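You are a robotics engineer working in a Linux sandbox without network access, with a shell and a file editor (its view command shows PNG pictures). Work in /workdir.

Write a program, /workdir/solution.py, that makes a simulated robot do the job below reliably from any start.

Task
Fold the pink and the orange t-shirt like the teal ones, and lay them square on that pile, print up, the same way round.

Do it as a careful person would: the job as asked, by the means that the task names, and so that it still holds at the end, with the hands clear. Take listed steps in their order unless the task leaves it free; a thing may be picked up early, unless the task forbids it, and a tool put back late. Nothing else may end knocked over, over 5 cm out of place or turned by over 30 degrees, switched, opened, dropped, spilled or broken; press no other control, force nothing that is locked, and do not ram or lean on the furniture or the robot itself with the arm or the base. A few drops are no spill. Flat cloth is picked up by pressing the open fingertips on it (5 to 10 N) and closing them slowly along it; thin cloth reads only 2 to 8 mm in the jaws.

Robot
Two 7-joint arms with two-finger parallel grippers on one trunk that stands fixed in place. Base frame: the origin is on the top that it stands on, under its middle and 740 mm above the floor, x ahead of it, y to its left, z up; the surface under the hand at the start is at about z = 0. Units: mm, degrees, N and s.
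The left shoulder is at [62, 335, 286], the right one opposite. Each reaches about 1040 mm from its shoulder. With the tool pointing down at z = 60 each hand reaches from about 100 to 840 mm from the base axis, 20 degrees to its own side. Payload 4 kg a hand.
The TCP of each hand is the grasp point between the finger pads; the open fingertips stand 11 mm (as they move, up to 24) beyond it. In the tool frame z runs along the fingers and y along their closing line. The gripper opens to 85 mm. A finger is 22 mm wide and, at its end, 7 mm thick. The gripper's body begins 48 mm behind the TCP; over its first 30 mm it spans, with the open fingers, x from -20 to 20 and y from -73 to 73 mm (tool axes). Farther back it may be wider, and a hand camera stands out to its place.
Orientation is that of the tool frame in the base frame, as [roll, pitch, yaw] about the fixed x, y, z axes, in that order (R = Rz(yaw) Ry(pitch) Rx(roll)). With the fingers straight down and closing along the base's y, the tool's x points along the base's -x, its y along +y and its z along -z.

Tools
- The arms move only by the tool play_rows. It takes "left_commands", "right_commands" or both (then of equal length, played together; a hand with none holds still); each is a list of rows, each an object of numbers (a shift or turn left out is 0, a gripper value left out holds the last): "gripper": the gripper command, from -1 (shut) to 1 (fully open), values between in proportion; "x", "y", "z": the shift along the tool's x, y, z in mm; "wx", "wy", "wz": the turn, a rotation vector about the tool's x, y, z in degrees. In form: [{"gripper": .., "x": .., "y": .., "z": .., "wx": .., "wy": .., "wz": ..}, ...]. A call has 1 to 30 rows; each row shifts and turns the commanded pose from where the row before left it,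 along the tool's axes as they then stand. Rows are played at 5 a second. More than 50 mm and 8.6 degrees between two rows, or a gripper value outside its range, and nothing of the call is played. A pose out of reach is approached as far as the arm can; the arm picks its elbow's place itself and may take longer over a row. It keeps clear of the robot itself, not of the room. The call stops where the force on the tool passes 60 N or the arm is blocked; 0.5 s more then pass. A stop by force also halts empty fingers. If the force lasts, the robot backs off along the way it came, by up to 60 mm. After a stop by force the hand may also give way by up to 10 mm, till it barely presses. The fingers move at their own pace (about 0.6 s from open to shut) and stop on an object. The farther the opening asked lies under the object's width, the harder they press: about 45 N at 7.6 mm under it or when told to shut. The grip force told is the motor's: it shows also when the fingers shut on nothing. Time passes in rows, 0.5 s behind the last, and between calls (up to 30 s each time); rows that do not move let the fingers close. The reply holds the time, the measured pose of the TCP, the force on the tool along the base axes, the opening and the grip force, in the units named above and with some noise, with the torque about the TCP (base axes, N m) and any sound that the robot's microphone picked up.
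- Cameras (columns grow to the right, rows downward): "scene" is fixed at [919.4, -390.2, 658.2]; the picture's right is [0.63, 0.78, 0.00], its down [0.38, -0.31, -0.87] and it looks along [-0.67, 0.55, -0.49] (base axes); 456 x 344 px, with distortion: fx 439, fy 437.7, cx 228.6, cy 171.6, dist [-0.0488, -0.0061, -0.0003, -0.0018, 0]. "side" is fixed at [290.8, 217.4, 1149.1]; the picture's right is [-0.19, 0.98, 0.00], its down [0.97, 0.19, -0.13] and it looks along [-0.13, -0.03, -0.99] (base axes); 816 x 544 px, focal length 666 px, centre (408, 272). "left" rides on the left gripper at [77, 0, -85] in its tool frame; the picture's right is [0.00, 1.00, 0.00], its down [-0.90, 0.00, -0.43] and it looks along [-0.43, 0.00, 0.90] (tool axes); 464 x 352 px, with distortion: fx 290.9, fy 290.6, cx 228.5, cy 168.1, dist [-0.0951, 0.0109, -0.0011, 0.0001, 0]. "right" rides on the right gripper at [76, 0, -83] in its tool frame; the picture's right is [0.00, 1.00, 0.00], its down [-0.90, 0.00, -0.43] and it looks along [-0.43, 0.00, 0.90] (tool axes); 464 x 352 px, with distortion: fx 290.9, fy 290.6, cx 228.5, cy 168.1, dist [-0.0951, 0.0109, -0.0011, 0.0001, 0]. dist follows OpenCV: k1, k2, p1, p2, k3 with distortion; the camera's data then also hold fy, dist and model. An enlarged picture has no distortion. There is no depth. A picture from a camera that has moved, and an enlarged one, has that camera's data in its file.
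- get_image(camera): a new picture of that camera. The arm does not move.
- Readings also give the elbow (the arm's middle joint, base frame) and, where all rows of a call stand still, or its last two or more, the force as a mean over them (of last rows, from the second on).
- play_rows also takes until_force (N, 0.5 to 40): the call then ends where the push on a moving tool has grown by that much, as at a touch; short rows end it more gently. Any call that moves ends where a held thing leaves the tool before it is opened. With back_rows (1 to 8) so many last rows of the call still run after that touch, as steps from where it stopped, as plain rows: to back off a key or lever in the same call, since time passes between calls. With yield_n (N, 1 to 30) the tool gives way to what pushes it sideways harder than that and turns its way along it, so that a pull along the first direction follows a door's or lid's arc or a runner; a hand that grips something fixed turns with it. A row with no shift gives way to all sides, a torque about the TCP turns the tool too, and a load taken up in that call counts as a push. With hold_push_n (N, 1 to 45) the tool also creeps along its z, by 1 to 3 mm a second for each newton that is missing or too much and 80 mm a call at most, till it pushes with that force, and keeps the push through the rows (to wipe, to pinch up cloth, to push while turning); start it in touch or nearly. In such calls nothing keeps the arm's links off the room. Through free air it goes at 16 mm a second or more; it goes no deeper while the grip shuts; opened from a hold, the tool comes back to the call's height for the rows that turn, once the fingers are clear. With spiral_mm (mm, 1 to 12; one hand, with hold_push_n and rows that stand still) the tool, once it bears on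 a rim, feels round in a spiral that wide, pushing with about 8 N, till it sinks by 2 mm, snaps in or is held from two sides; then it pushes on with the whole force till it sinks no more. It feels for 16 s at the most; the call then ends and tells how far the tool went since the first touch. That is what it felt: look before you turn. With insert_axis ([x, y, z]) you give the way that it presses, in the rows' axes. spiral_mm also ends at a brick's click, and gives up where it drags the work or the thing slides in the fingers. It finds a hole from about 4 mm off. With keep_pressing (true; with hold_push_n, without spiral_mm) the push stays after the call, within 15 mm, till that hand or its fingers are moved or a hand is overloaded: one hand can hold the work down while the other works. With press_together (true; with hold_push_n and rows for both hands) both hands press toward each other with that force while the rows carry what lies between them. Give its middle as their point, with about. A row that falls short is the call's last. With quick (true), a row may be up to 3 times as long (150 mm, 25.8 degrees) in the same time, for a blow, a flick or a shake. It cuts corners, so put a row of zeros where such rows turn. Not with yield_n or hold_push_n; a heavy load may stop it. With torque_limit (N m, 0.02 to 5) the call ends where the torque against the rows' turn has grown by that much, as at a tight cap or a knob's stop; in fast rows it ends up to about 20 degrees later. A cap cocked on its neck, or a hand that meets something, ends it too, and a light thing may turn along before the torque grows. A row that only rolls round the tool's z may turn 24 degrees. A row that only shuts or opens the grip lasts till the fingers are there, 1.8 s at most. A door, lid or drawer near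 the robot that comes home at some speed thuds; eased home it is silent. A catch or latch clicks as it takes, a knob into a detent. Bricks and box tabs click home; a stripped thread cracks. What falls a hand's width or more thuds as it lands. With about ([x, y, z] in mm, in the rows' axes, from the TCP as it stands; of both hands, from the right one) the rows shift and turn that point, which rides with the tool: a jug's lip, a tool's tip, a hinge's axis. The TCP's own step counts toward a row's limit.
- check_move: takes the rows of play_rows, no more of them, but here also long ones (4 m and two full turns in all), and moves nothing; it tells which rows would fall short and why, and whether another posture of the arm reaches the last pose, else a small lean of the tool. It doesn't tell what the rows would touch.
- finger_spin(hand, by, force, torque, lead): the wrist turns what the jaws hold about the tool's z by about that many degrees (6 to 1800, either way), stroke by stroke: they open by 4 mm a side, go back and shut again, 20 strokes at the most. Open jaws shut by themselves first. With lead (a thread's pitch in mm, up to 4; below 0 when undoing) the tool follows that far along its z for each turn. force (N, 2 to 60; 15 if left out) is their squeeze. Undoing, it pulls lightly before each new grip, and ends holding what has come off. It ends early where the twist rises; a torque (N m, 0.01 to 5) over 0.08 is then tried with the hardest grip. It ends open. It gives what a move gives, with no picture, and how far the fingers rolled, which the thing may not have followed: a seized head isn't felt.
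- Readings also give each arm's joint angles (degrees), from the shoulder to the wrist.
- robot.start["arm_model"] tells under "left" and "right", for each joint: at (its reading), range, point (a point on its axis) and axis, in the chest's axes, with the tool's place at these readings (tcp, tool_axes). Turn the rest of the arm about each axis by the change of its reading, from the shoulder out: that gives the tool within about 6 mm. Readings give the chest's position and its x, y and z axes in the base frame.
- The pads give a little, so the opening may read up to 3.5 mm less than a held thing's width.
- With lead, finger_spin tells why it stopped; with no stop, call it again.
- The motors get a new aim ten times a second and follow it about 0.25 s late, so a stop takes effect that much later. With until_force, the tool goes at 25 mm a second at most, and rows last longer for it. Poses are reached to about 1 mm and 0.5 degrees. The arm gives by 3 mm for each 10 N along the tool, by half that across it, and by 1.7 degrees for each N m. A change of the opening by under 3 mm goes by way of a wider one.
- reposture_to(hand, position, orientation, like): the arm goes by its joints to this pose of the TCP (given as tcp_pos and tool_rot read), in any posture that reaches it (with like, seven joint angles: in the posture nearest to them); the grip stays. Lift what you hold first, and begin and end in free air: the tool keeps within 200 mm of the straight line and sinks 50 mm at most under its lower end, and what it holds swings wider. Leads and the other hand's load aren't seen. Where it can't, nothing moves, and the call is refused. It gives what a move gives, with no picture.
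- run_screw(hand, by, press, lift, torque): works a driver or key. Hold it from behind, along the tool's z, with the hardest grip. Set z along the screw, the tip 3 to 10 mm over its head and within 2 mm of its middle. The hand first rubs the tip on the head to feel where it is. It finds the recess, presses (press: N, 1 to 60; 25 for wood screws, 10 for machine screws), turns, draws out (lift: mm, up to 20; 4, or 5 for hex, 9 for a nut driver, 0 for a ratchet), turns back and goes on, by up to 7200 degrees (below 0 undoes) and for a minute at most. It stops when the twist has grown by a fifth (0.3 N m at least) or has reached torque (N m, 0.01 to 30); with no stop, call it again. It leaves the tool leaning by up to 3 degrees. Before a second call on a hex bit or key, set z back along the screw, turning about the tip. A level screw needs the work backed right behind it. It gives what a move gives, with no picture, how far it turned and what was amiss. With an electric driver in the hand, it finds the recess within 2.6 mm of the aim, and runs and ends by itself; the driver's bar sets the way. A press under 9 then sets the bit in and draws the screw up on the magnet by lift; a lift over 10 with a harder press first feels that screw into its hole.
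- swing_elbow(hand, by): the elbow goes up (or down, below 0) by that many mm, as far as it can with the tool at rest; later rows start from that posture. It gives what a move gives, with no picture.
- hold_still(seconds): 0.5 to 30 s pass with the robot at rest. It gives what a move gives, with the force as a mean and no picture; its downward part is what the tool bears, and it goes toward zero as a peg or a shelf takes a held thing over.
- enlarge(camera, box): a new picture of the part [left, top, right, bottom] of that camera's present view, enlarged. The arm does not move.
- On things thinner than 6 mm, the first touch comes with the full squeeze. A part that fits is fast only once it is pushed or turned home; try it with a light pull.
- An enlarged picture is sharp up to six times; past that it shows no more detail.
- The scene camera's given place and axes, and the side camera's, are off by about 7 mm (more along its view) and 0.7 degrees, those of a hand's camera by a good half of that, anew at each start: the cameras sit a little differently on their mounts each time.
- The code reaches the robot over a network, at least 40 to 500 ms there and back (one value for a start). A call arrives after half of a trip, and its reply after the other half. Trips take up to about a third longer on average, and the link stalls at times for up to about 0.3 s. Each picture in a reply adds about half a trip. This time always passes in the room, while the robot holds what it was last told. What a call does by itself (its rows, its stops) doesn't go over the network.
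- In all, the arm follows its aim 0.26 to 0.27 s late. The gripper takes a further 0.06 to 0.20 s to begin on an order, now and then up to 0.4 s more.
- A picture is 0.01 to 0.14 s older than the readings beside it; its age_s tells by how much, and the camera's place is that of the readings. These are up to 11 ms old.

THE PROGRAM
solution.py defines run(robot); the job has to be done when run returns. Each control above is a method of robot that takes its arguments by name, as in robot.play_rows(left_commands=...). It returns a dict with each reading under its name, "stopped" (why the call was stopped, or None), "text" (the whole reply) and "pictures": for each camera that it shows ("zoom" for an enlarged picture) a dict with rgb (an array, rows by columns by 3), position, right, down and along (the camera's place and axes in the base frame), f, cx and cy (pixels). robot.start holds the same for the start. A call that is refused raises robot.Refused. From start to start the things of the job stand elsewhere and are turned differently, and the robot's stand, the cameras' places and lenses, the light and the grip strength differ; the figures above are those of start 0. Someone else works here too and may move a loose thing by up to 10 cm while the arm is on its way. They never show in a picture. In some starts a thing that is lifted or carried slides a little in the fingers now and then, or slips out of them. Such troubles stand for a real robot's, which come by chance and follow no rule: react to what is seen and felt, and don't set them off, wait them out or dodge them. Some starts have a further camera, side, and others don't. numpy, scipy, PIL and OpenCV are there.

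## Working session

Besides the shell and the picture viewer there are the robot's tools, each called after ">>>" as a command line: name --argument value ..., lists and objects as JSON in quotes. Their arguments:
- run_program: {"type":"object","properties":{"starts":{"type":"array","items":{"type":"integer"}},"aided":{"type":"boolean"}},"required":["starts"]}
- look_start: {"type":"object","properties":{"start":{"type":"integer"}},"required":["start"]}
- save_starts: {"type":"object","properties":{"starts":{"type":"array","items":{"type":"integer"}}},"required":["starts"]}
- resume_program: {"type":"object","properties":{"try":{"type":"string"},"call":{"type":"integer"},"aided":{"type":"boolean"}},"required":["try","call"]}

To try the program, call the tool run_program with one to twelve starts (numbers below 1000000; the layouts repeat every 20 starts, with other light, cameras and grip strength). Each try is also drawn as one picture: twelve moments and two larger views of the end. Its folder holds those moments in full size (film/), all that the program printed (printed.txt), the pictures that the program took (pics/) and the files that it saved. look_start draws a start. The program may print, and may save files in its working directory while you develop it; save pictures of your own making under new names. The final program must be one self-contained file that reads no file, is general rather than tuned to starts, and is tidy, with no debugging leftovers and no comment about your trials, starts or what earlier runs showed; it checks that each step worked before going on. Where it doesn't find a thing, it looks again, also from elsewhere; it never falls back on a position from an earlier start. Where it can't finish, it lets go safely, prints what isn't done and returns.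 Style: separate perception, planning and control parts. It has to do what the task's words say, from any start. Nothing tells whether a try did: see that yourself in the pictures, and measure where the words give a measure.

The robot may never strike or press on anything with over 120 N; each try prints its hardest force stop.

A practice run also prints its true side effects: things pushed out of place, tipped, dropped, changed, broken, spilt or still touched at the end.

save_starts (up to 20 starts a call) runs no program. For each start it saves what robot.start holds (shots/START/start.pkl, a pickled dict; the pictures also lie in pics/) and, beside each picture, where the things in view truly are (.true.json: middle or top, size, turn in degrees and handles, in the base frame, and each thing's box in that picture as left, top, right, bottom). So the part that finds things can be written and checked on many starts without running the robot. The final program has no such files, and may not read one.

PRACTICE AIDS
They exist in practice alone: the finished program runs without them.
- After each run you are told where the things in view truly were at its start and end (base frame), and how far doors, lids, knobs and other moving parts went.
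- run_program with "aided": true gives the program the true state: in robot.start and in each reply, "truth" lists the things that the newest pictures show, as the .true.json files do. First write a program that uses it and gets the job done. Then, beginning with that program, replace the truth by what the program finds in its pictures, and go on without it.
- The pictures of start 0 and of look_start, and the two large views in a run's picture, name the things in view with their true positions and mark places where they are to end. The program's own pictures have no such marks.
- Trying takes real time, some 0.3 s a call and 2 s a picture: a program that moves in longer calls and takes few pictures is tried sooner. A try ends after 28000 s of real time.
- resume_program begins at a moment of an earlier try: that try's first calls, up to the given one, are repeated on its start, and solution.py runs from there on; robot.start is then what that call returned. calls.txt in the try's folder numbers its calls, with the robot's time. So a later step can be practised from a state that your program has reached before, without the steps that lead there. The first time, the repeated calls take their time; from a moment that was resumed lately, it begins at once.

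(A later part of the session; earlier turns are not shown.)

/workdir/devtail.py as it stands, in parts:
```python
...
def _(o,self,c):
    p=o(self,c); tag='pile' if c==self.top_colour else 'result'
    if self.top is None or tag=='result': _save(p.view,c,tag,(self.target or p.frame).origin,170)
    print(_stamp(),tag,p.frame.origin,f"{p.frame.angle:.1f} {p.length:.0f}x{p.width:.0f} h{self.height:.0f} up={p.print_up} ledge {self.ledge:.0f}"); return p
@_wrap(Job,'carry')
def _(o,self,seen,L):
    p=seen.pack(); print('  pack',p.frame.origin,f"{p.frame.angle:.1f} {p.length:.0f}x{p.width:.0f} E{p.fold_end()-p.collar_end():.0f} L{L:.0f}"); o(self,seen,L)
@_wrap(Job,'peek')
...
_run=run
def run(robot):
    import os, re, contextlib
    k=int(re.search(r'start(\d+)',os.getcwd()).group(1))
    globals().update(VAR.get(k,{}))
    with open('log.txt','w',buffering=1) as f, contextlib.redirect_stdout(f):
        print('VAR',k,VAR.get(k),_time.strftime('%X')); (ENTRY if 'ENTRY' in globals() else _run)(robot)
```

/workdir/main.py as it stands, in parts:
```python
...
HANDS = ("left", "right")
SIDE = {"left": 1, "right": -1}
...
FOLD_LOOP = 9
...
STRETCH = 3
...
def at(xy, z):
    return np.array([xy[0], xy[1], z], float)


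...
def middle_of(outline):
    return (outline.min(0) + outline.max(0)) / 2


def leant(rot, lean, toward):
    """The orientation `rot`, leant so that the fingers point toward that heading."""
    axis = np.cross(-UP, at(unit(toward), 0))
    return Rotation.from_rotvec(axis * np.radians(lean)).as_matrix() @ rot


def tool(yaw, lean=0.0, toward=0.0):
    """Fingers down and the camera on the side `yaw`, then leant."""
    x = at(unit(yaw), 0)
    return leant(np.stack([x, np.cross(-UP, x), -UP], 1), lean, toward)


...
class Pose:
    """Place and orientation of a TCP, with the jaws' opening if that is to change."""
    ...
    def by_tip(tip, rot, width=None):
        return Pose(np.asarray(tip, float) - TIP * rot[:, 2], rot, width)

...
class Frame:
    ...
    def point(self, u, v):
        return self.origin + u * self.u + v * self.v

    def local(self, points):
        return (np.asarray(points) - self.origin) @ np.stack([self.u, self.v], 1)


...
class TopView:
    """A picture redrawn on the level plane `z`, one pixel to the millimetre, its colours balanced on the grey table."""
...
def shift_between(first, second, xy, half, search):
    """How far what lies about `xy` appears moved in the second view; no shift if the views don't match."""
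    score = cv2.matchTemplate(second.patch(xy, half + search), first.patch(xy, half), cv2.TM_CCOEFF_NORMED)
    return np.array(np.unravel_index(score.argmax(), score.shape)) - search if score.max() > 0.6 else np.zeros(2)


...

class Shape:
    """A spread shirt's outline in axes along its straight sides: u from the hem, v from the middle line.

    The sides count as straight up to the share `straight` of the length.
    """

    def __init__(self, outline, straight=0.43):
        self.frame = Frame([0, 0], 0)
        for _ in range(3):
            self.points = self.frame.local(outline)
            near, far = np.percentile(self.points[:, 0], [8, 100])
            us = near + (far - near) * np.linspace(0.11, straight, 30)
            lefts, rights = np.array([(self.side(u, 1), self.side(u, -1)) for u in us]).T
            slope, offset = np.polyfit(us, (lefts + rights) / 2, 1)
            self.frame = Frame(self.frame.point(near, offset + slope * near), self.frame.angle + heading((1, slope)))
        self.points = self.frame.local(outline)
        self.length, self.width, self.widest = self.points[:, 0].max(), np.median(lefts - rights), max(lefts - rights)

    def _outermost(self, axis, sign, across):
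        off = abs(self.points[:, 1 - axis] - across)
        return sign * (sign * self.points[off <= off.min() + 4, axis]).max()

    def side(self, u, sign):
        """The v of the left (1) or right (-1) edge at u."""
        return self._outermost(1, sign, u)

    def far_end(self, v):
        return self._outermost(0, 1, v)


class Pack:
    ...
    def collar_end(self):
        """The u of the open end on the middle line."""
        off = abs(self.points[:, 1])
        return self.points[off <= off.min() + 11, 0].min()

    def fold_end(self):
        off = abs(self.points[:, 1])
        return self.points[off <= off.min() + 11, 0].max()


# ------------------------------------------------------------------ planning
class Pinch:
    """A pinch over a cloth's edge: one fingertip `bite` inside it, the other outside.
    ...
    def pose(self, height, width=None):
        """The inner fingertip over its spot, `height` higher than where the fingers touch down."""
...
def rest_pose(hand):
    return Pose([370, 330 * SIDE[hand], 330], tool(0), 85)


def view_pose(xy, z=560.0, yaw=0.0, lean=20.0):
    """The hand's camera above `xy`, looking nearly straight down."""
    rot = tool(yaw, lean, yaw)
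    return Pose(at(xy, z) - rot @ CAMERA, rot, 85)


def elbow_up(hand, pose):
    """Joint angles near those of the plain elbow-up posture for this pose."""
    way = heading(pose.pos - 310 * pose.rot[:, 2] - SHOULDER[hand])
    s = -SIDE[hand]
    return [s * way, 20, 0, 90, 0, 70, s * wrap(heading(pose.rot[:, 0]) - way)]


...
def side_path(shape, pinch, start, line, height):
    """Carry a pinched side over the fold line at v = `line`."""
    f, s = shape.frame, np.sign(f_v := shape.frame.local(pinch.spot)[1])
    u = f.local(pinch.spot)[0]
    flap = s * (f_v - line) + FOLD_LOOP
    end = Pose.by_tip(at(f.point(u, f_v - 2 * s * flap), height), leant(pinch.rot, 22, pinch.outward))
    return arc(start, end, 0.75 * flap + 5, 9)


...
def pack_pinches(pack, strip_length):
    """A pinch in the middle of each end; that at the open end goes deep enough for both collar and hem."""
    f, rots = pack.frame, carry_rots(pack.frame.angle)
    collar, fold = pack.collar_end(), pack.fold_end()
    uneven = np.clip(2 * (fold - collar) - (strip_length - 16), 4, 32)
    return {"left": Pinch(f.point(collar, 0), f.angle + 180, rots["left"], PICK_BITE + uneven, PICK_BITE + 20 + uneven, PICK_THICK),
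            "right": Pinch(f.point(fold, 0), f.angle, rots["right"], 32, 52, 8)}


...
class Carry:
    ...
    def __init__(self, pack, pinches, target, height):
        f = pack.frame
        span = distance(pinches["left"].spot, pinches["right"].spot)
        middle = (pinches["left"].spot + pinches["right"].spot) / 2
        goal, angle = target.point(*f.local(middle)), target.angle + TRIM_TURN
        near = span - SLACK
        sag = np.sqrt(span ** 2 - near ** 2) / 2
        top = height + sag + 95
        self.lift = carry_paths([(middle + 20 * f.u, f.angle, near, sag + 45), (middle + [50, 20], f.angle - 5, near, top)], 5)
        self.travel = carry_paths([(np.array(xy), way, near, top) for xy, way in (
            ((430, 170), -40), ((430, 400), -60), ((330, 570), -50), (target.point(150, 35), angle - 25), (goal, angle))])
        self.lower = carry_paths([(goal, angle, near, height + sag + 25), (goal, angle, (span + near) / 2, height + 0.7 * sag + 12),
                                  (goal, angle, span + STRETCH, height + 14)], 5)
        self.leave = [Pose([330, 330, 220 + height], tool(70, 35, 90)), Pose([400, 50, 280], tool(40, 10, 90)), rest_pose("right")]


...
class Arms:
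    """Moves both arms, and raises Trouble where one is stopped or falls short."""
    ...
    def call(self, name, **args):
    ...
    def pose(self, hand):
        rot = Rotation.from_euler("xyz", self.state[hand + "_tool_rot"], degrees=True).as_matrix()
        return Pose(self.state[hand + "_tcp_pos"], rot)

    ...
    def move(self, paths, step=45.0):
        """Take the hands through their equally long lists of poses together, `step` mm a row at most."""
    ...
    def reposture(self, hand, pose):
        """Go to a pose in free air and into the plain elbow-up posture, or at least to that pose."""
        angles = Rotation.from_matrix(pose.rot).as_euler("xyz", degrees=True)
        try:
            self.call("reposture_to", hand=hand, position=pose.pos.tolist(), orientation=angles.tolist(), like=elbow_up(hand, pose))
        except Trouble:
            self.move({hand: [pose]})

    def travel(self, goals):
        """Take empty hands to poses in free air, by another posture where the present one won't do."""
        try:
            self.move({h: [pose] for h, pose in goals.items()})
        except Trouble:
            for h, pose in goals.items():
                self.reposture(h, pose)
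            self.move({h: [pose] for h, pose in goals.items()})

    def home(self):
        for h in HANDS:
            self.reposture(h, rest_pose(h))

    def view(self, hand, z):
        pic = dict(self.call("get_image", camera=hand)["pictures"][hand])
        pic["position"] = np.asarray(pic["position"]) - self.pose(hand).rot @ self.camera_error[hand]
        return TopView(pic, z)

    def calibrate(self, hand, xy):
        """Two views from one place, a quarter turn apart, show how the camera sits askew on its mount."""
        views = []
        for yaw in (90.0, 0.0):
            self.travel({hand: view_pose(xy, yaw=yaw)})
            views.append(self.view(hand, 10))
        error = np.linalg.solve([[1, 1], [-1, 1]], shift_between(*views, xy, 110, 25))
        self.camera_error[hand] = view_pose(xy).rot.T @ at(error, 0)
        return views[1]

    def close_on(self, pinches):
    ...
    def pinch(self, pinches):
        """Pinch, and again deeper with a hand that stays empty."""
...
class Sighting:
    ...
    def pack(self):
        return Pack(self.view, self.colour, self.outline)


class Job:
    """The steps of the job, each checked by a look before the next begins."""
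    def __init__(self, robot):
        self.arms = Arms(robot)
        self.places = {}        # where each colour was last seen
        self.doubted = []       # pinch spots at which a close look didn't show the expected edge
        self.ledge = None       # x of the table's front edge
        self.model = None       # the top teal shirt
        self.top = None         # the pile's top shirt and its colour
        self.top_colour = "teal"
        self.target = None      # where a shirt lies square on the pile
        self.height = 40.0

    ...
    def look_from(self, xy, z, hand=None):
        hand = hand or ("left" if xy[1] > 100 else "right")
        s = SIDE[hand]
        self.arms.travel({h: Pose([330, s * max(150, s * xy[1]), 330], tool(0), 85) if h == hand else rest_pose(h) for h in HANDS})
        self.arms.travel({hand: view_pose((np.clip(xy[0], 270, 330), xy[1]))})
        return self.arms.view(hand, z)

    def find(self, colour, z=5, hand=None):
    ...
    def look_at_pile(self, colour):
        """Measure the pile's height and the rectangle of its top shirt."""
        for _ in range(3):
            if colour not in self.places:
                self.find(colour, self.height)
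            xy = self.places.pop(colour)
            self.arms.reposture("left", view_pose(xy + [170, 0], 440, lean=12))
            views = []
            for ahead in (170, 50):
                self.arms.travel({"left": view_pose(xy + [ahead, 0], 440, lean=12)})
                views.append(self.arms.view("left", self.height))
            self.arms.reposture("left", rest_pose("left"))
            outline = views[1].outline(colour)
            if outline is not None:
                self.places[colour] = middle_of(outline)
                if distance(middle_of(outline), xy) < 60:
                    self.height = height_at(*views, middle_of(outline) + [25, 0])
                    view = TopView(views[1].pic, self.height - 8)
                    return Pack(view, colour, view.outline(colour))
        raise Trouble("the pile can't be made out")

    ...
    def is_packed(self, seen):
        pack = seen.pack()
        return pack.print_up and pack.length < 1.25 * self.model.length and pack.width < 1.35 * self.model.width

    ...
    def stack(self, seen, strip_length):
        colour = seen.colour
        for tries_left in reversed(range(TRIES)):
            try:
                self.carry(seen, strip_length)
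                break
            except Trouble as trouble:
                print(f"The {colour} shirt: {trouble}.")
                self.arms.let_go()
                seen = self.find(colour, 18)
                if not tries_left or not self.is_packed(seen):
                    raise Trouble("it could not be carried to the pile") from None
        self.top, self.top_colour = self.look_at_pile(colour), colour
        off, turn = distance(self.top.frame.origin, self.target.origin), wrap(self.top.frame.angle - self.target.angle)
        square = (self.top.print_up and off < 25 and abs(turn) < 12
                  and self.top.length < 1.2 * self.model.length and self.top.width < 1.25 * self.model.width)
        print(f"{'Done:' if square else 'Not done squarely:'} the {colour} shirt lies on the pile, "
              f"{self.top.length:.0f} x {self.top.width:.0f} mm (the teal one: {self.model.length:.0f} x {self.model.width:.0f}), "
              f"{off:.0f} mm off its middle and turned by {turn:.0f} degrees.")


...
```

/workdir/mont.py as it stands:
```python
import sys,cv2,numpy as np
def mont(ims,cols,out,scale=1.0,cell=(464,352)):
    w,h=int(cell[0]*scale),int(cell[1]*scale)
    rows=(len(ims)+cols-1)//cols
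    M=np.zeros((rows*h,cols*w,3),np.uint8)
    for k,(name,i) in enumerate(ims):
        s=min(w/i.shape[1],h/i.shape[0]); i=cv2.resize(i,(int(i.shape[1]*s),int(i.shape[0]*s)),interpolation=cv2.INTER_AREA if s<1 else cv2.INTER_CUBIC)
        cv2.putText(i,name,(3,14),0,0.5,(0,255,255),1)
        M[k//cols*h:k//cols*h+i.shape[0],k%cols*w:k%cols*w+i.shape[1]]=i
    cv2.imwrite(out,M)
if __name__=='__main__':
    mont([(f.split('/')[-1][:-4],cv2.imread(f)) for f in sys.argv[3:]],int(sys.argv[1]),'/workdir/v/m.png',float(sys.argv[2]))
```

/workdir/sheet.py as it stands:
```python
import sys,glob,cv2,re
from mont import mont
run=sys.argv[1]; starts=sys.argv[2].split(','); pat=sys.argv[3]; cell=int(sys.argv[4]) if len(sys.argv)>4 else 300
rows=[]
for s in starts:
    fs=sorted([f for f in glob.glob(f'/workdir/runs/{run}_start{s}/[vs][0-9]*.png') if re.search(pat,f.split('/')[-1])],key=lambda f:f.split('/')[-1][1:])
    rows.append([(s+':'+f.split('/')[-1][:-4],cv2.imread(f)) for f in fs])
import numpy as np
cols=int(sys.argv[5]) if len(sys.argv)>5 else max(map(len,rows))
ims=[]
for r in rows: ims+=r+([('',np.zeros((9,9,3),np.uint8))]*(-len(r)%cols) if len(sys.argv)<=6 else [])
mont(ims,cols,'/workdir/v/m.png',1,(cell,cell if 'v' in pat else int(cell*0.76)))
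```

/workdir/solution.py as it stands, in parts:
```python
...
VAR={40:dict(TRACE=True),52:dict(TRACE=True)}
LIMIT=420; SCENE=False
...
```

```bash
cd /workdir; cut -c1-230 runs/017_start40/log.txt; for s in 41 44 47 49 52; do echo; grep -vE "^      " runs/017_start$s/log.txt | cut -c1-150 | tr '\n' ';'; done; head -qn1 runs/017_start*/log.txt | awk '{print $2,$NF}' | tr '\n' ' '; grep -h "pile" runs/017_start*/log.txt; grep -h edge runs/017_start*/log.txt | grep -v ledge | sort | uniq -c
```

```text
VAR 40 {'TRACE': True} 03:29:12
      9 repo |l [370, 330, 330] e[65, 334, 708] q[0, 0, 0, 102, 0, 78, 0] |r [376, -18, 253] e[176, -228, 678] q[43, 21, -2, 90, 1, 68, 135]
      16 repo |l [370, 330, 330] e[65, 334, 708] q[0, 0, 0, 102, 0, 78, 0] |r [370, -330, 330] e[63, -336, 706] q[-8, 0, -7, 102, 0, 78, 0]
      19 play |l [302, 518, 452] e[3, 320, 703] q[-16, -8, 3, 90, 19, 91, -70] |r [370, -330, 330] e[63, -336, 706] q[-8, 0, -7, 102, 0, 78, 0]
      23 play |l [254, 559, 457] e[-88, 370, 677] q[11, -22, 49, 92, 5, 87, 39] |r [370, -330, 330] e[63, -336, 706] q[-8, 0, -7, 102, 0, 78, 0]
  camera left [1.9 1.  0.7]
      27 play |l [370, 333, 327] e[68, 336, 707] q[16, 0, 16, 103, 0, 77, 0] |r [370, -330, 330] e[63, -336, 706] q[-8, 0, -7, 102, 0, 78, 0]
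      30 play |l [370, 333, 327] e[68, 336, 707] q[16, 0, 16, 103, 0, 77, 0] |r [270, -224, 455] e[-40, -344, 691] q[5, -14, 4, 94, -19, 98, 85]
      33 play |l [370, 333, 327] e[64, 336, 706] q[16, 0, 16, 103, 0, 77, 0] |r [228, -178, 454] e[-164, -197, 617] q[-32, -38, -32, 98, -20, 95, -2]
  camera right [-4.7 -1.  -1.7]
      36 play |l [370, 333, 327] e[66, 332, 708] q[16, 0, 16, 103, 0, 77, 0] |r [372, -329, 328] e[67, -343, 706] q[-38, 2, -39, 101, 1, 77, -1]
      42 repo |l [121, 542, 341] e[56, 235, 693] q[-91, -13, 0, 113, -12, 81, 93] |r [371, -329, 328] e[66, -340, 708] q[-38, 2, -39, 101, 1, 77, -1]
      43 play |l [121, 542, 341] e[57, 228, 697] q[-91, -14, 0, 113, -12, 81, 93] |r [371, -329, 328] e[66, -340, 708] q[-38, 2, -39, 101, 1, 77, -1]
      45 play |l [0, 544, 340] e[62, 265, 702] q[-98, -9, 18, 110, -8, 85, 118] |r [371, -329, 328] e[66, -340, 708] q[-38, 2, -39, 101, 1, 77, -1]
      52 repo |l [370, 330, 330] e[61, 339, 707] q[-28, 1, -28, 101, 0, 78, 0] |r [371, -329, 328] e[66, -340, 708] q[-38, 2, -39, 101, 1, 77, -1]
52s/58 pile [  9.8 545.6] 1.8 223x187 h33 up=True ledge 461
      56 play |l [370, 330, 331] e[65, 335, 707] q[-28, 1, -28, 101, 0, 78, 0] |r [327, -154, 331] e[92, -346, 706] q[-16, 5, -53, 99, 4, 78, -37]
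      57 play |l [370, 330, 331] e[65, 335, 707] q[-28, 1, -28, 101, 0, 78, 0] |r [230, -87, 452] e[-99, -291, 671] q[-15, -23, -54, 90, -6, 88, -40]
57s/64 seen pink [  86.6 -180.2] 29.4 L342 W276/332
flat? False
      62 play |l [380, -33, 200] e[189, 168, 654] q[53, 29, 7, 88, -4, 63, -139] |r [347, -254, 208] e[108, -337, 706] q[-2, 7, -18, 120, 2, 54, 54]
      63 play |l [381, -36, 106] e[218, 133, 620] q[53, 37, 7, 95, -6, 49, -138] |r [349, -255, 103] e[204, -332, 680] q[2, 20, -15, 130, 10, 31, 46]
edge [np.True_, np.True_]
      66 play |l [385, -29, 207] e[187, 172, 655] q[53, 29, 8, 88, -4, 64, -138] |r [351, -259, 204] e[110, -339, 703] q[-3, 8, -18, 120, 3, 52, 54]
      69 play |l [387, -30, 301] e[174, 192, 666] q[53, 25, 9, 76, -4, 80, -139] |r [351, -260, 300] e[60, -335, 706] q[-4, 0, -18, 108, 0, 72, 58]
      70 play |l [387, -30, 300] e[174, 192, 666] q[53, 25, 9, 76, -4, 80, -139] |r [351, -260, 300] e[56, -336, 706] q[-4, 0, -18, 108, 0, 72, 58]
      77 repo |l [370, 330, 330] e[63, 338, 706] q[-5, 0, -5, 102, 0, 78, 0] |r [351, -260, 300] e[56, -336, 706] q[-4, 0, -18, 108, 0, 72, 58]
      81 repo |l [370, 330, 330] e[63, 338, 706] q[-5, 0, -5, 102, 0, 78, 0] |r [370, -330, 330] e[63, -337, 709] q[-10, 1, -10, 102, 0, 78, 0]
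      83 play |l [332, 603, 331] e[124, 374, 698] q[-31, 10, 18, 91, -3, 79, 49] |r [370, -330, 330] e[63, -337, 709] q[-10, 1, -10, 102, 0, 78, 0]
      85 play |l [226, 604, 451] e[24, 309, 705] q[-43, -6, 30, 88, -16, 91, 73] |r [370, -330, 330] e[63, -337, 709] q[-10, 1, -10, 102, 0, 78, 0]
85s/93 seen orange [119.9 587.2] 12.7 L327 W343/366
flat? False
      91 play |l [412, 729, 207] e[271, 469, 624] q[-32, 36, 30, 78, -18, 71, -33] |r [416, 468, 206] e[277, -2, 435] q[57, 70, -38, 21, 30, 59, 9]
      93 play |l [413, 731, 105] e[300, 494, 588] q[-33, 44, 28, 85, -22, 57, -31] |r [410, 466, 108] e[295, -10, 422] q[55, 72, -35, 36, 32, 43, 4]
edge [np.True_, np.True_]
      96 play |l [415, 734, 204] e[275, 470, 617] q[-32, 37, 30, 77, -18, 70, -34] |r [414, 465, 203] e[280, -7, 441] q[57, 69, -37, 23, 28, 58, 9]
      100 play |l [414, 735, 298] e[254, 464, 638] q[-33, 34, 31, 65, -17, 85, -36] |r [406, 439, 292] e[272, -28, 486] q[56, 62, -40, 22, 30, 66, 8]
      100 play |l [414, 735, 298] e[254, 464, 638] q[-33, 34, 31, 65, -17, 85, -36] |r [406, 439, 292] e[272, -28, 486] q[56, 62, -40, 22, 30, 66, 8]
  WARN reposture_to reposture_to was refused: it found no way there; nothing moved
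      100 repo |l [414, 735, 298] e[254, 464, 638] q[-33, 34, 31, 65, -17, 85, -36] |r [406, 439, 292] e[272, -28, 486] q[56, 62, -40, 22, 30, 66, 8]
  WARN play_rows stopped in row 11 (right hand): the arm was blocked (hand on the other arm); the commanded pose is now the measured one
      103 play |l [394, 440, 324] e[112, 347, 704] q[-12, 7, 13, 96, -8, 79, 1] |r [414, 391, 312] e[289, -77, 532] q[49, 55, -41, 36, 28, 62, 4]
  MISS left 113 [370. 330. 330.] [-11.9, 6.9, 13.3, 96.4, -7.5, 78.6, 1.2]
While letting go: stopped in row 11 (right hand): the arm was blocked (hand on the other arm); the commanded pose is now the measured one.
  WARN reposture_to reposture_to was refused: it found no way there; nothing moved
      103 repo |l [394, 440, 324] e[112, 347, 704] q[-12, 7, 13, 96, -8, 79, 1] |r [414, 391, 312] e[289, -77, 532] q[49, 55, -41, 36, 28, 62, 4]
  WARN play_rows stopped in row 5 (right hand): the arm was blocked (hand on the other arm); the commanded pose is now the measured one
      105 play |l [294, 483, 338] e[8, 318, 706] q[-17, -7, 16, 108, 0, 76, 17] |r [303, 424, 327] e[253, -54, 538] q[56, 54, -39, 35, 19, 65, 2]
  MISS left 181 [123. 544. 341.] [-17.3, -7.2, 16.5, 107.5, -0.5, 76.0, 16.8]

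VAR 41 None 03:28:20;  camera left [4.7 0.  1.7];  camera right [10.8 -2.5  3.9];55s/58 pile [ 11.7 546.7] 1.8 225x189 h40 up=True ledge 481;58s/63 seen pink [ 128.7 -288. ] 38.0 L344 W275/333;flat? False;edge [np.True_, np.True_];89s/96 seen orange [120.1 592.5] 10.3 L326 W349/376;flat? False;edge [np.True_, np.True_];  WARN reposture_to reposture_to was refused: it found no way there; nothing moved;  WARN play_rows stopped in row 12 (right hand): the arm was blocked (hand on the other arm); the commanded pose is now the measured one;  MISS left 107 [370. 330. 330.] [-11.1, 5.1, 11.4, 97.8, -6.7, 75.5, 0.8];While letting go: stopped in row 12 (right hand): the arm was blocked (hand on the other arm); the commanded pose is now the measured one.;  WARN reposture_to reposture_to was refused: it found no way there; nothing moved;  WARN play_rows stopped in row 5 (right hand): the arm was blocked; the commanded pose is now the measured one;  MISS left 175 [124. 544. 341.] [-18.8, -7.6, 15.7, 108.7, -0.4, 75.5, 18.6];
VAR 44 None 03:28:44;  camera left [ 0.5 -7.5  0.2];  camera right [5.6 1.  2.1];59s/61 pile [  9.5 546.7] 2.3 224x187 h30 up=True ledge 476;63s/66 seen pink [ 145.6 -297.3] 45.4 L343 W270/334;flat? False;edge [np.True_, np.True_];95s/100 seen orange [122.5 595.7] 9.1 L317 W342/369;flat? False;edge [np.True_, np.True_];  WARN reposture_to reposture_to was refused: it found no way there; nothing moved;  WARN play_rows stopped in row 12 (right hand): the arm was blocked (hand on the other arm); the commanded pose is now the measured one;  MISS left 107 [370. 330. 330.] [-10.5, 5.2, 14.0, 98.3, -7.8, 76.6, 1.2];While letting go: stopped in row 12 (right hand): the arm was blocked (hand on the other arm); the commanded pose is now the measured one.;  WARN reposture_to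 reposture_to was refused: it found no way there; nothing moved;  MISS left 10 [123. 544. 341.] [-18.9, -24.8, 43.2, 112.9, 7.2, 78.6, 61.1];  WARN reposture_to reposture_to was refused: it found no way there; nothing moved;  MISS left 63 [370. 330. 330.] [-23.1, -8.7, -12.2, 109.6, -2.7, 76.3, 10.7];
VAR 47 None 03:28:48;  camera left [ 0.9 -3.   0.3];  camera right [3.3 2.5 1.2];51s/58 pile [  9.  546.4] 1.2 224x188 h26 up=True ledge 473;55s/63 seen pink [ 171.6 -317.1] 45.7 L339 W267/330;flat? False;edge [np.True_, np.True_];85s/96 seen orange [121.6 585.7] 14.5 L328 W341/360;flat? False;edge [np.True_, np.True_];  WARN reposture_to reposture_to was refused: it found no way there; nothing moved;  WARN play_rows stopped in row 12 (right hand): the arm was blocked (hand on the other arm); the commanded pose is now the measured one;  MISS left 121 [370. 330. 330.] [-21.1, 6.7, 3.7, 96.6, -5.2, 78.3, -2.7];While letting go: stopped in row 12 (right hand): the arm was blocked (hand on the other arm); the commanded pose is now the measured one.;  WARN reposture_to reposture_to was refused: it found no way there; nothing moved;  MISS left 79 [370. 330. 330.] [-99.6, -28.2, -52.0, 110.2, -24.5, 86.9, 51.4];
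VAR 49 None 03:28:41;  camera left [ 3.8 -2.   1.4];  camera right [ 2.3 -6.5  0.9];50s/55 pile [ 12.4 545.9] 1.2 223x189 h37 up=True ledge 474;54s/60 seen pink [ 123.7 -238.1] 44.1 L327 W326/351;flat? False;edge [np.True_, np.True_];82s/90 seen orange [120.6 584.3] 15.1 L334 W346/364;flat? False;edge [np.True_, np.True_];  WARN reposture_to reposture_to was refused: it found no way there; nothing moved;  WARN play_rows stopped in row 11 (right hand): the arm was blocked (hand on the other arm); the commanded pose is now the measured one;  MISS left 110 [370. 330. 330.] [-11.9, 6.3, 12.4, 96.1, -7.3, 78.6, 0.6];While letting go: stopped in row 11 (right hand): the arm was blocked (hand on the other arm); the commanded pose is now the measured one.;  WARN reposture_to reposture_to was refused: it found no way there; nothing moved;  MISS left 60 [370. 330. 330.] [-101.5, -27.3, -57.2, 108.5, -25.3, 86.3, 47.7];
VAR 52 {'TRACE': True} 03:28:22;  camera left [-0.5  0.5 -0.2];  camera right [0. 4. 0.];55s/57 pile [  9.8 493.5] 1.8 223x186 h37 up=True ledge 471;59s/62 seen pink [ 99.9 -74.1] -33.5 L396 W215/319;flat? False;edge [np.True_, np.True_];89s/95 seen orange [119.9 538.2] 11.1 L324 W346/373;flat? False;edge [np.True_, np.True_];  WARN reposture_to reposture_to was refused: it found no way there; nothing moved;  WARN play_rows stopped in row 13 (right hand): the arm was blocked (hand on the other arm); the commanded pose is now the measured one;  MISS left 76 [370. 330. 330.] [-9.7, 3.0, 8.7, 99.2, -6.0, 77.3, -2.3];While letting go: stopped in row 13 (right hand): the arm was blocked (hand on the other arm); the commanded pose is now the measured one.;  WARN reposture_to reposture_to was refused: it found no way there; nothing moved;  WARN play_rows stopped in row 3 (left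 hand): the arm was blocked (upper arm on something outside); the commanded pose is now the measured one;  MISS left 81 [  3. 492. 341.] [-20.0, -35.8, 36.1, 117.5, 11.9, 86.6, 52.1];  WARN reposture_to reposture_to was refused: it found no way there; nothing moved;  MISS left 16 [370. 330. 330.] [-113.2, -39.5, -56.4, 107.0, -38.5, 94.6, 58.4];124s/134 pile [ 10.2 493.3] 1.8 224x186 h37 up=True ledge 471;40 03:29:12 41 03:28:20 42 03:29:12 43 03:28:45 44 03:28:44 45 03:29:13 46 03:28:24 47 03:28:48 48 03:28:23 49 03:28:41 50 03:29:07 52 03:28:22 52s/58 pile [  9.8 545.6] 1.8 223x187 h33 up=True ledge 461
55s/58 pile [ 11.7 546.7] 1.8 225x189 h40 up=True ledge 481
53s/57 pile [ 10.7 546.5] 1.7 223x185 h37 up=True ledge 464
53s/57 pile [ 10.  545.7] 2.3 223x186 h30 up=True ledge 475
59s/61 pile [  9.5 546.7] 2.3 224x187 h30 up=True ledge 476
52s/55 pile [ 12.3 545.2] 1.8 222x186 h40 up=True ledge 465
53s/57 pile [ 11.7 546.6] 1.8 223x185 h37 up=True ledge 472
51s/58 pile [  9.  546.4] 1.2 224x188 h26 up=True ledge 473
55s/57 pile [ 11.2 545.7] 1.8 224x187 h33 up=True ledge 459
50s/55 pile [ 12.4 545.9] 1.2 223x189 h37 up=True ledge 474
50s/53 pile [ 11.2 546.4] 1.7 224x187 h40 up=True ledge 462
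55s/57 pile [  9.8 493.5] 1.8 223x186 h37 up=True ledge 471
124s/134 pile [ 10.2 493.3] 1.8 224x186 h37 up=True ledge 471
     24 edge [np.True_, np.True_]
```

```bash
cd /workdir && python3 sheet.py 017 40,41,44,47,52,49 'v01' 520 3 x
```

```text
(no output)
```

View /workdir/v/m.png

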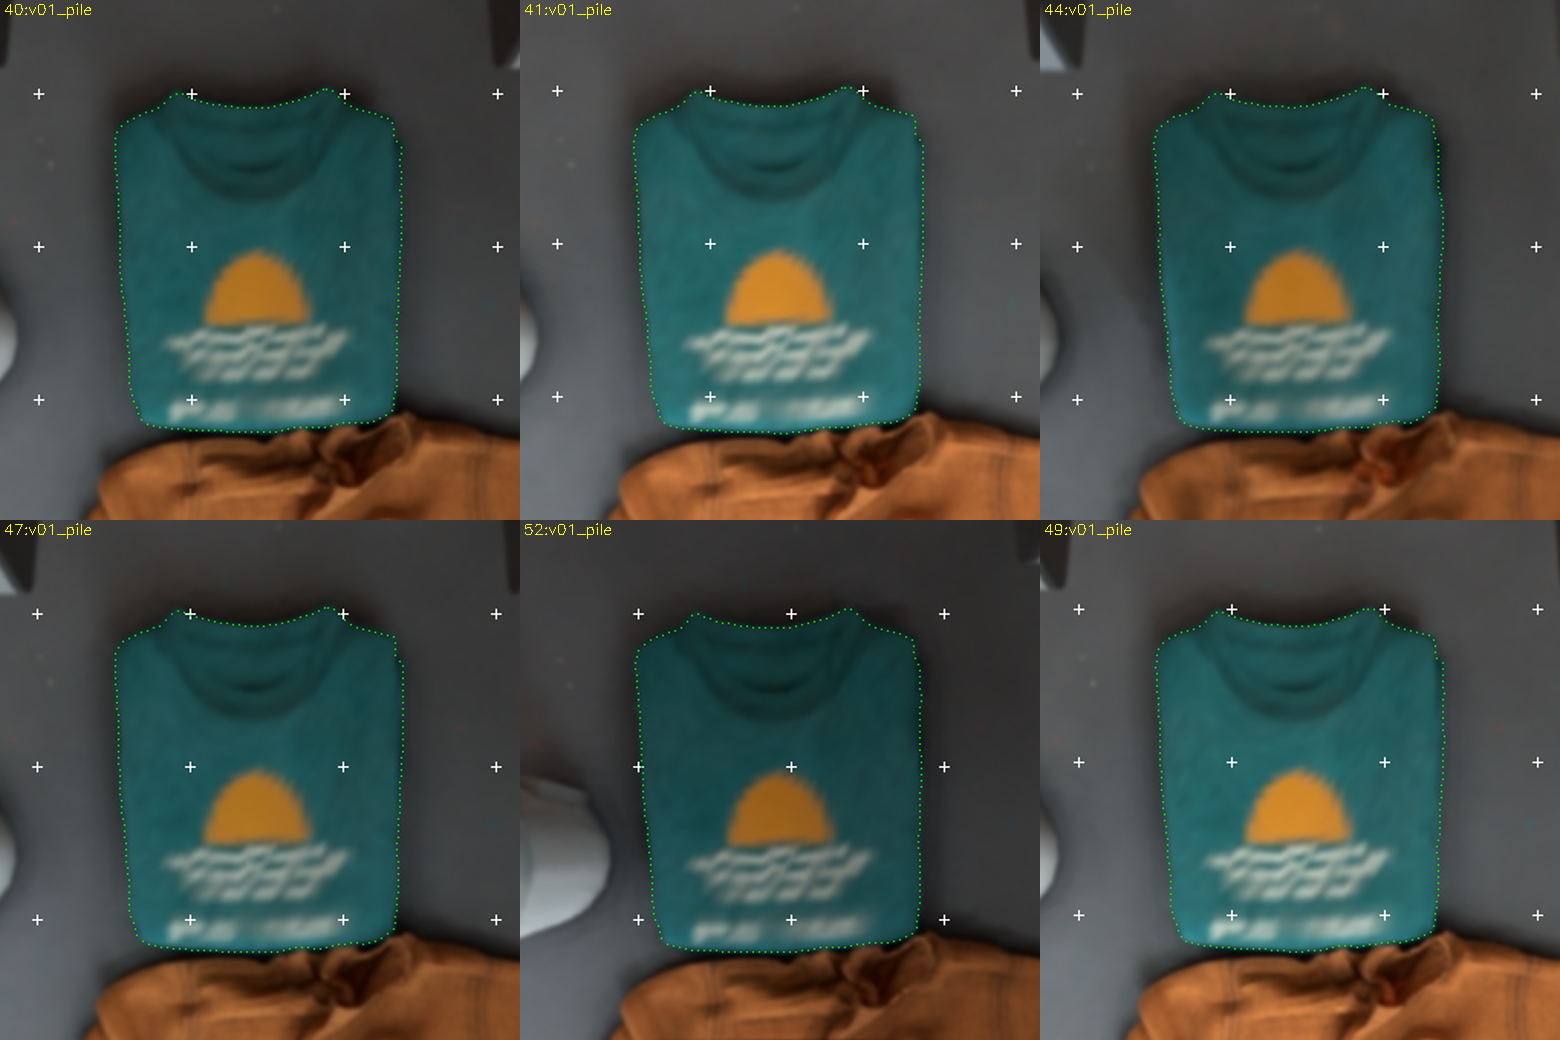

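```bash
cd /workdir && python3 - <<'E'
s=open('main.py').read()
def rep(a,b,n=1):
    global s
    assert s.count(a)>=1,a
    if n==1: assert s.count(a)==1,a
    s=s.replace(a,b)
rep('''    return np.array(np.unravel_index(score.argmax(), score.shape)) - search if score.max() > 0.6 else np.zeros(2)
''','''    if score.max() < 0.6:
        return np.zeros(2)
    score = cv2.resize(score, None, fx=5, fy=5, interpolation=cv2.INTER_CUBIC)
    return (np.array(np.unravel_index(score.argmax(), score.shape)) - 2) / 5 - search
''')
rep('''class Shape:
    """A spread''','''def outermost(points, axis, sign, across, band=4):
    """How far an outline reaches along one axis, up or down, where its other coordinate is `across`."""
    off = abs(points[:, 1 - axis] - across)
    return sign * (sign * points[off <= off.min() + band, axis]).max()


class Shape:
    """A spread''')
rep('''    def _outermost(self, axis, sign, across):
        off = abs(self.points[:, 1 - axis] - across)
        return sign * (sign * self.points[off <= off.min() + 4, axis]).max()

''','')
rep("return self._outermost(1, sign, u)","return outermost(self.points, 1, sign, u)")
rep("return self._outermost(0, 1, v)","return outermost(self.points, 0, 1, v)")
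a=s.index("        self.points = self.frame.local(outline)\n        self.length, self.width = np.ptp"); b=s.index("# ------------------------------------------------------------------ planning")
s=s[:a]+'''        points = self.frame.local(outline)
        self.length, self.widest = np.ptp(points, axis=0)
        self.width = np.median([outermost(points, 1, 1, u) - outermost(points, 1, -1, u) for u in np.linspace(-0.35, 0.4) * self.length])
        self.collar_end, self.fold_end = (outermost(points, 0, sign, 0, 11) for sign in (-1, 1))


'''+s[b:]
rep("pack.collar_end(), pack.fold_end()","pack.collar_end, pack.fold_end")
rep('''    f, s = shape.frame, np.sign(f_v := shape.frame.local(pinch.spot)[1])
    u = f.local(pinch.spot)[0]
    flap = s * (f_v - line) + FOLD_LOOP
    end = Pose.by_tip(at(f.point(u, f_v - 2 * s * flap), height), leant(pinch.rot, 22, pinch.outward))
''','''    u, v = shape.frame.local(pinch.spot)
    s = np.sign(v)
    flap = max(s * (v - line) + FOLD_LOOP, 0)
    end = Pose.by_tip(at(shape.frame.point(u, v - 2 * s * flap), height), leant(pinch.rot, 22, pinch.outward))
''')
rep('''        """Go to a pose in free air and into the plain elbow-up posture, or at least to that pose."""
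        angles = Rotation.from_matrix(pose.rot).as_euler("xyz", degrees=True)
        try:
            self.call("reposture_to", hand=hand, position=pose.pos.tolist(), orientation=angles.tolist(), like=elbow_up(hand, pose))
        except Trouble:
            self.move({hand: [pose]})
''','''        """Go to a pose in free air, in the plain elbow-up posture if there is a way to it."""
        goal = dict(hand=hand, position=pose.pos.tolist(), orientation=Rotation.from_matrix(pose.rot).as_euler("xyz", degrees=True).tolist())
        try:
            self.call("reposture_to", **goal, like=elbow_up(hand, pose))
        except Trouble:
            self.call("reposture_to", **goal)

    def reaching_first(self):
        """The hands, beginning with the one that reaches farther toward the other's side."""
        return sorted(HANDS, key=lambda h: SIDE[h] * self.pose(h).pos[1])
''')
rep('''            for h, pose in goals.items():
                self.reposture(h, pose)
            self.move({h: [pose] for h, pose in goals.items()})

    def home(self):
        for h in HANDS:
            self.reposture(h, rest_pose(h))
''','''            for h in self.reaching_first():
                if h in goals:
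                    self.reposture(h, goals[h])

    def home(self):
        for h in self.reaching_first():
            self.reposture(h, rest_pose(h))
''')
rep('''        for yaw in (90.0, 0.0):
            self.travel({hand: view_pose(xy, yaw=yaw)})
            views.append(self.view(hand, 10))
''','''        for yaw in (90.0, 0.0):
            views.append(self.view_from(hand, view_pose(xy, yaw=yaw), 10))
''')
rep('''        return views[1]
''','''        return self.view(hand, 10)
''')
rep('''    def calibrate(self''','''    def view_from(self, hand, pose, z):
        """A view from that pose, with the fingers open and out of the way."""
        self.reposture(hand, pose)
        self.move({hand: [pose] * 3})
        return self.view(hand, z)

    def calibrate(self''')
rep('''        views = []
        for yaw in (90.0, 0.0):
            views.append(self.view_from(hand, view_pose(xy, yaw=yaw), 10))
''','''        views = [self.view_from(hand, view_pose(xy, yaw=yaw), 10) for yaw in (90.0, 0.0)]
''')
rep('''        s = SIDE[hand]
        self.arms.travel({h: Pose([330, s * max(150, s * xy[1]), 330], tool(0), 85) if h == hand else rest_pose(h) for h in HANDS})
        self.arms.travel({hand: view_pose((np.clip(xy[0], 270, 330), xy[1]))})
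        return self.arms.view(hand, z)
''','''        self.arms.travel({h: rest_pose(h) for h in HANDS})
        return self.arms.view_from(hand, view_pose((np.clip(xy[0], 280, 330), xy[1])), z)
''')
rep('''            self.arms.reposture("left", view_pose(xy + [170, 0], 440, lean=12))
            views = []
            for ahead in (170, 50):
                self.arms.travel({"left": view_pose(xy + [ahead, 0], 440, lean=12)})
                views.append(self.arms.view("left", self.height))
''','''            views = [self.arms.view_from("left", view_pose(xy + [ahead, 0], 440, lean=12), self.height) for ahead in (190, 50)]
''')
rep("TopView(views[1].pic, self.height - 8)","TopView(views[1].pic, self.height)")
rep("top = height + sag + 95","top = height + sag + 100")
rep('''(goal, angle, near, height + sag + 25), (goal, angle, (span + near) / 2, height + 0.7 * sag + 12),
                                  (goal, angle, span + STRETCH, height + 14)], 5)''','''(goal, angle, near, height + sag + 32), (goal, angle, (span + near) / 2, height + 0.7 * sag + 19),
                                  (goal, angle, span + STRETCH, height + 21)], 5)''')
rep("self.height = 40.0","self.height = 35.0")
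rep("pack.width < 1.35 * self.model.width","pack.widest < 1.4 * self.model.width")
rep("self.top.width < 1.25 * self.model.width","self.top.widest < 1.2 * self.model.widest")
open('main.py','w').write(s)
d=open('devtail.py').read()
d=d.replace("print('VAR',k,VAR.get(k),_time.strftime('%X')); (ENTRY if 'ENTRY' in globals() else _run)(robot)","""print('VAR',k,VAR.get(k),_time.strftime('%X'))
        try: (ENTRY if 'ENTRY' in globals() else _run)(robot)
        except Exception:
            import traceback; print('CRASH',traceback.format_exc()[-1500:])""")
d=d.replace("p.fold_end()-p.collar_end()","p.fold_end-p.collar_end").replace("{p.length:.0f}x{p.width:.0f}","{p.length:.0f}x{p.width:.0f}/{p.widest:.0f}")
open('devtail.py','w').write(d)
E
cat > dry.py <<'E'
TRACE=True; LIMIT=900; SCENE=False; VAR={}
def ENTRY(robot):
    LIFT=50
    def rect(x0,x1,y0,y1):
        m=np.zeros((900,900),np.uint8); m[x0:x1,y0+400:y1+400]=1
        return cv2.findContours(m,0,1)[0][0][:,0,::-1]-np.array([0,400.])
    class V:
        def shows(self,c,pts): return ~((abs(pts[:,0]-330)<30)&(abs(pts[:,1])<40))
    seq=[None,rect(58,498,-160,160),rect(58,498,-160,88),rect(58,495,-88,88),rect(188,402,-88,88)]*2
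    find=Job.find
    def fake(self,c,z=5,hand=None):
        o=seq.pop(0)
        if o is None: return find(self,c,z,hand)
        self.look_from(self.places[c],z,hand); self.places[c]=middle_of(o); return Sighting(V(),c,o)
    Job.find=fake
    sub=Arms.subdivide
    def lifted(self,paths,step):
        return sub(self,{h:[Pose(at(p.pos,max(p.pos[2],75 if p.pos[0]>130 or p.pos[1]<400 else 0)),p.rot,p.width) for p in paths[h]] for h in paths},step)
    Arms.subdivide=lifted
    Arms.pinch=lambda self,p: self.move({h:[q.pose(0),q.pose(0,5)] for h,q in p.items()})
    Pinch.finds_edge=lambda *a: True
    lap=Job.look_at_pile
    def pile(self,c):
        p=lap(self,'teal'); self.height+=12+15*(c!='teal'); return p
    Job.look_at_pile=pile
    _run(robot)
E
cat main.py devtail.py dry.py > solution.py; python3 -c "import solution"
```

```text
(no output)
```

>>> run_program --starts '[0,12,7]'

```text
start 0: the program ran to its end; ended at 285 s after 111 calls; force stops 0; side effects: none; picture: runs/018_start0/film.png
truly, at the start (base frame, mm): pink t-shirt middle [233.0, -104.0, 9.0]; orange t-shirt middle [260.0, 602.0, 9.0]
truly, at the end (base frame, mm): pink t-shirt middle [233.0, -104.0, 9.0]; orange t-shirt middle [260.0, 602.0, 9.0]

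start 12: the program ran to its end; ended at 480 s after 191 calls; force stops 0; side effects: none; picture: runs/018_start12/film.png
truly, at the start (base frame, mm): pink t-shirt middle [247.0, -192.0, 9.0]; orange t-shirt middle [259.0, 552.0, 9.0]
truly, at the end (base frame, mm): pink t-shirt middle [247.0, -192.0, 9.0]; orange t-shirt middle [259.0, 552.0, 9.0]

start 7: the program ran to its end; ended at 482 s after 194 calls; force stops 0; side effects: none; picture: runs/018_start7/film.png
truly, at the start (base frame, mm): pink t-shirt middle [295.0, -213.0, 9.0]; orange t-shirt middle [259.0, 602.0, 9.0]
truly, at the end (base frame, mm): pink t-shirt middle [295.0, -213.0, 9.0]; orange t-shirt middle [259.0, 602.0, 9.0]
```

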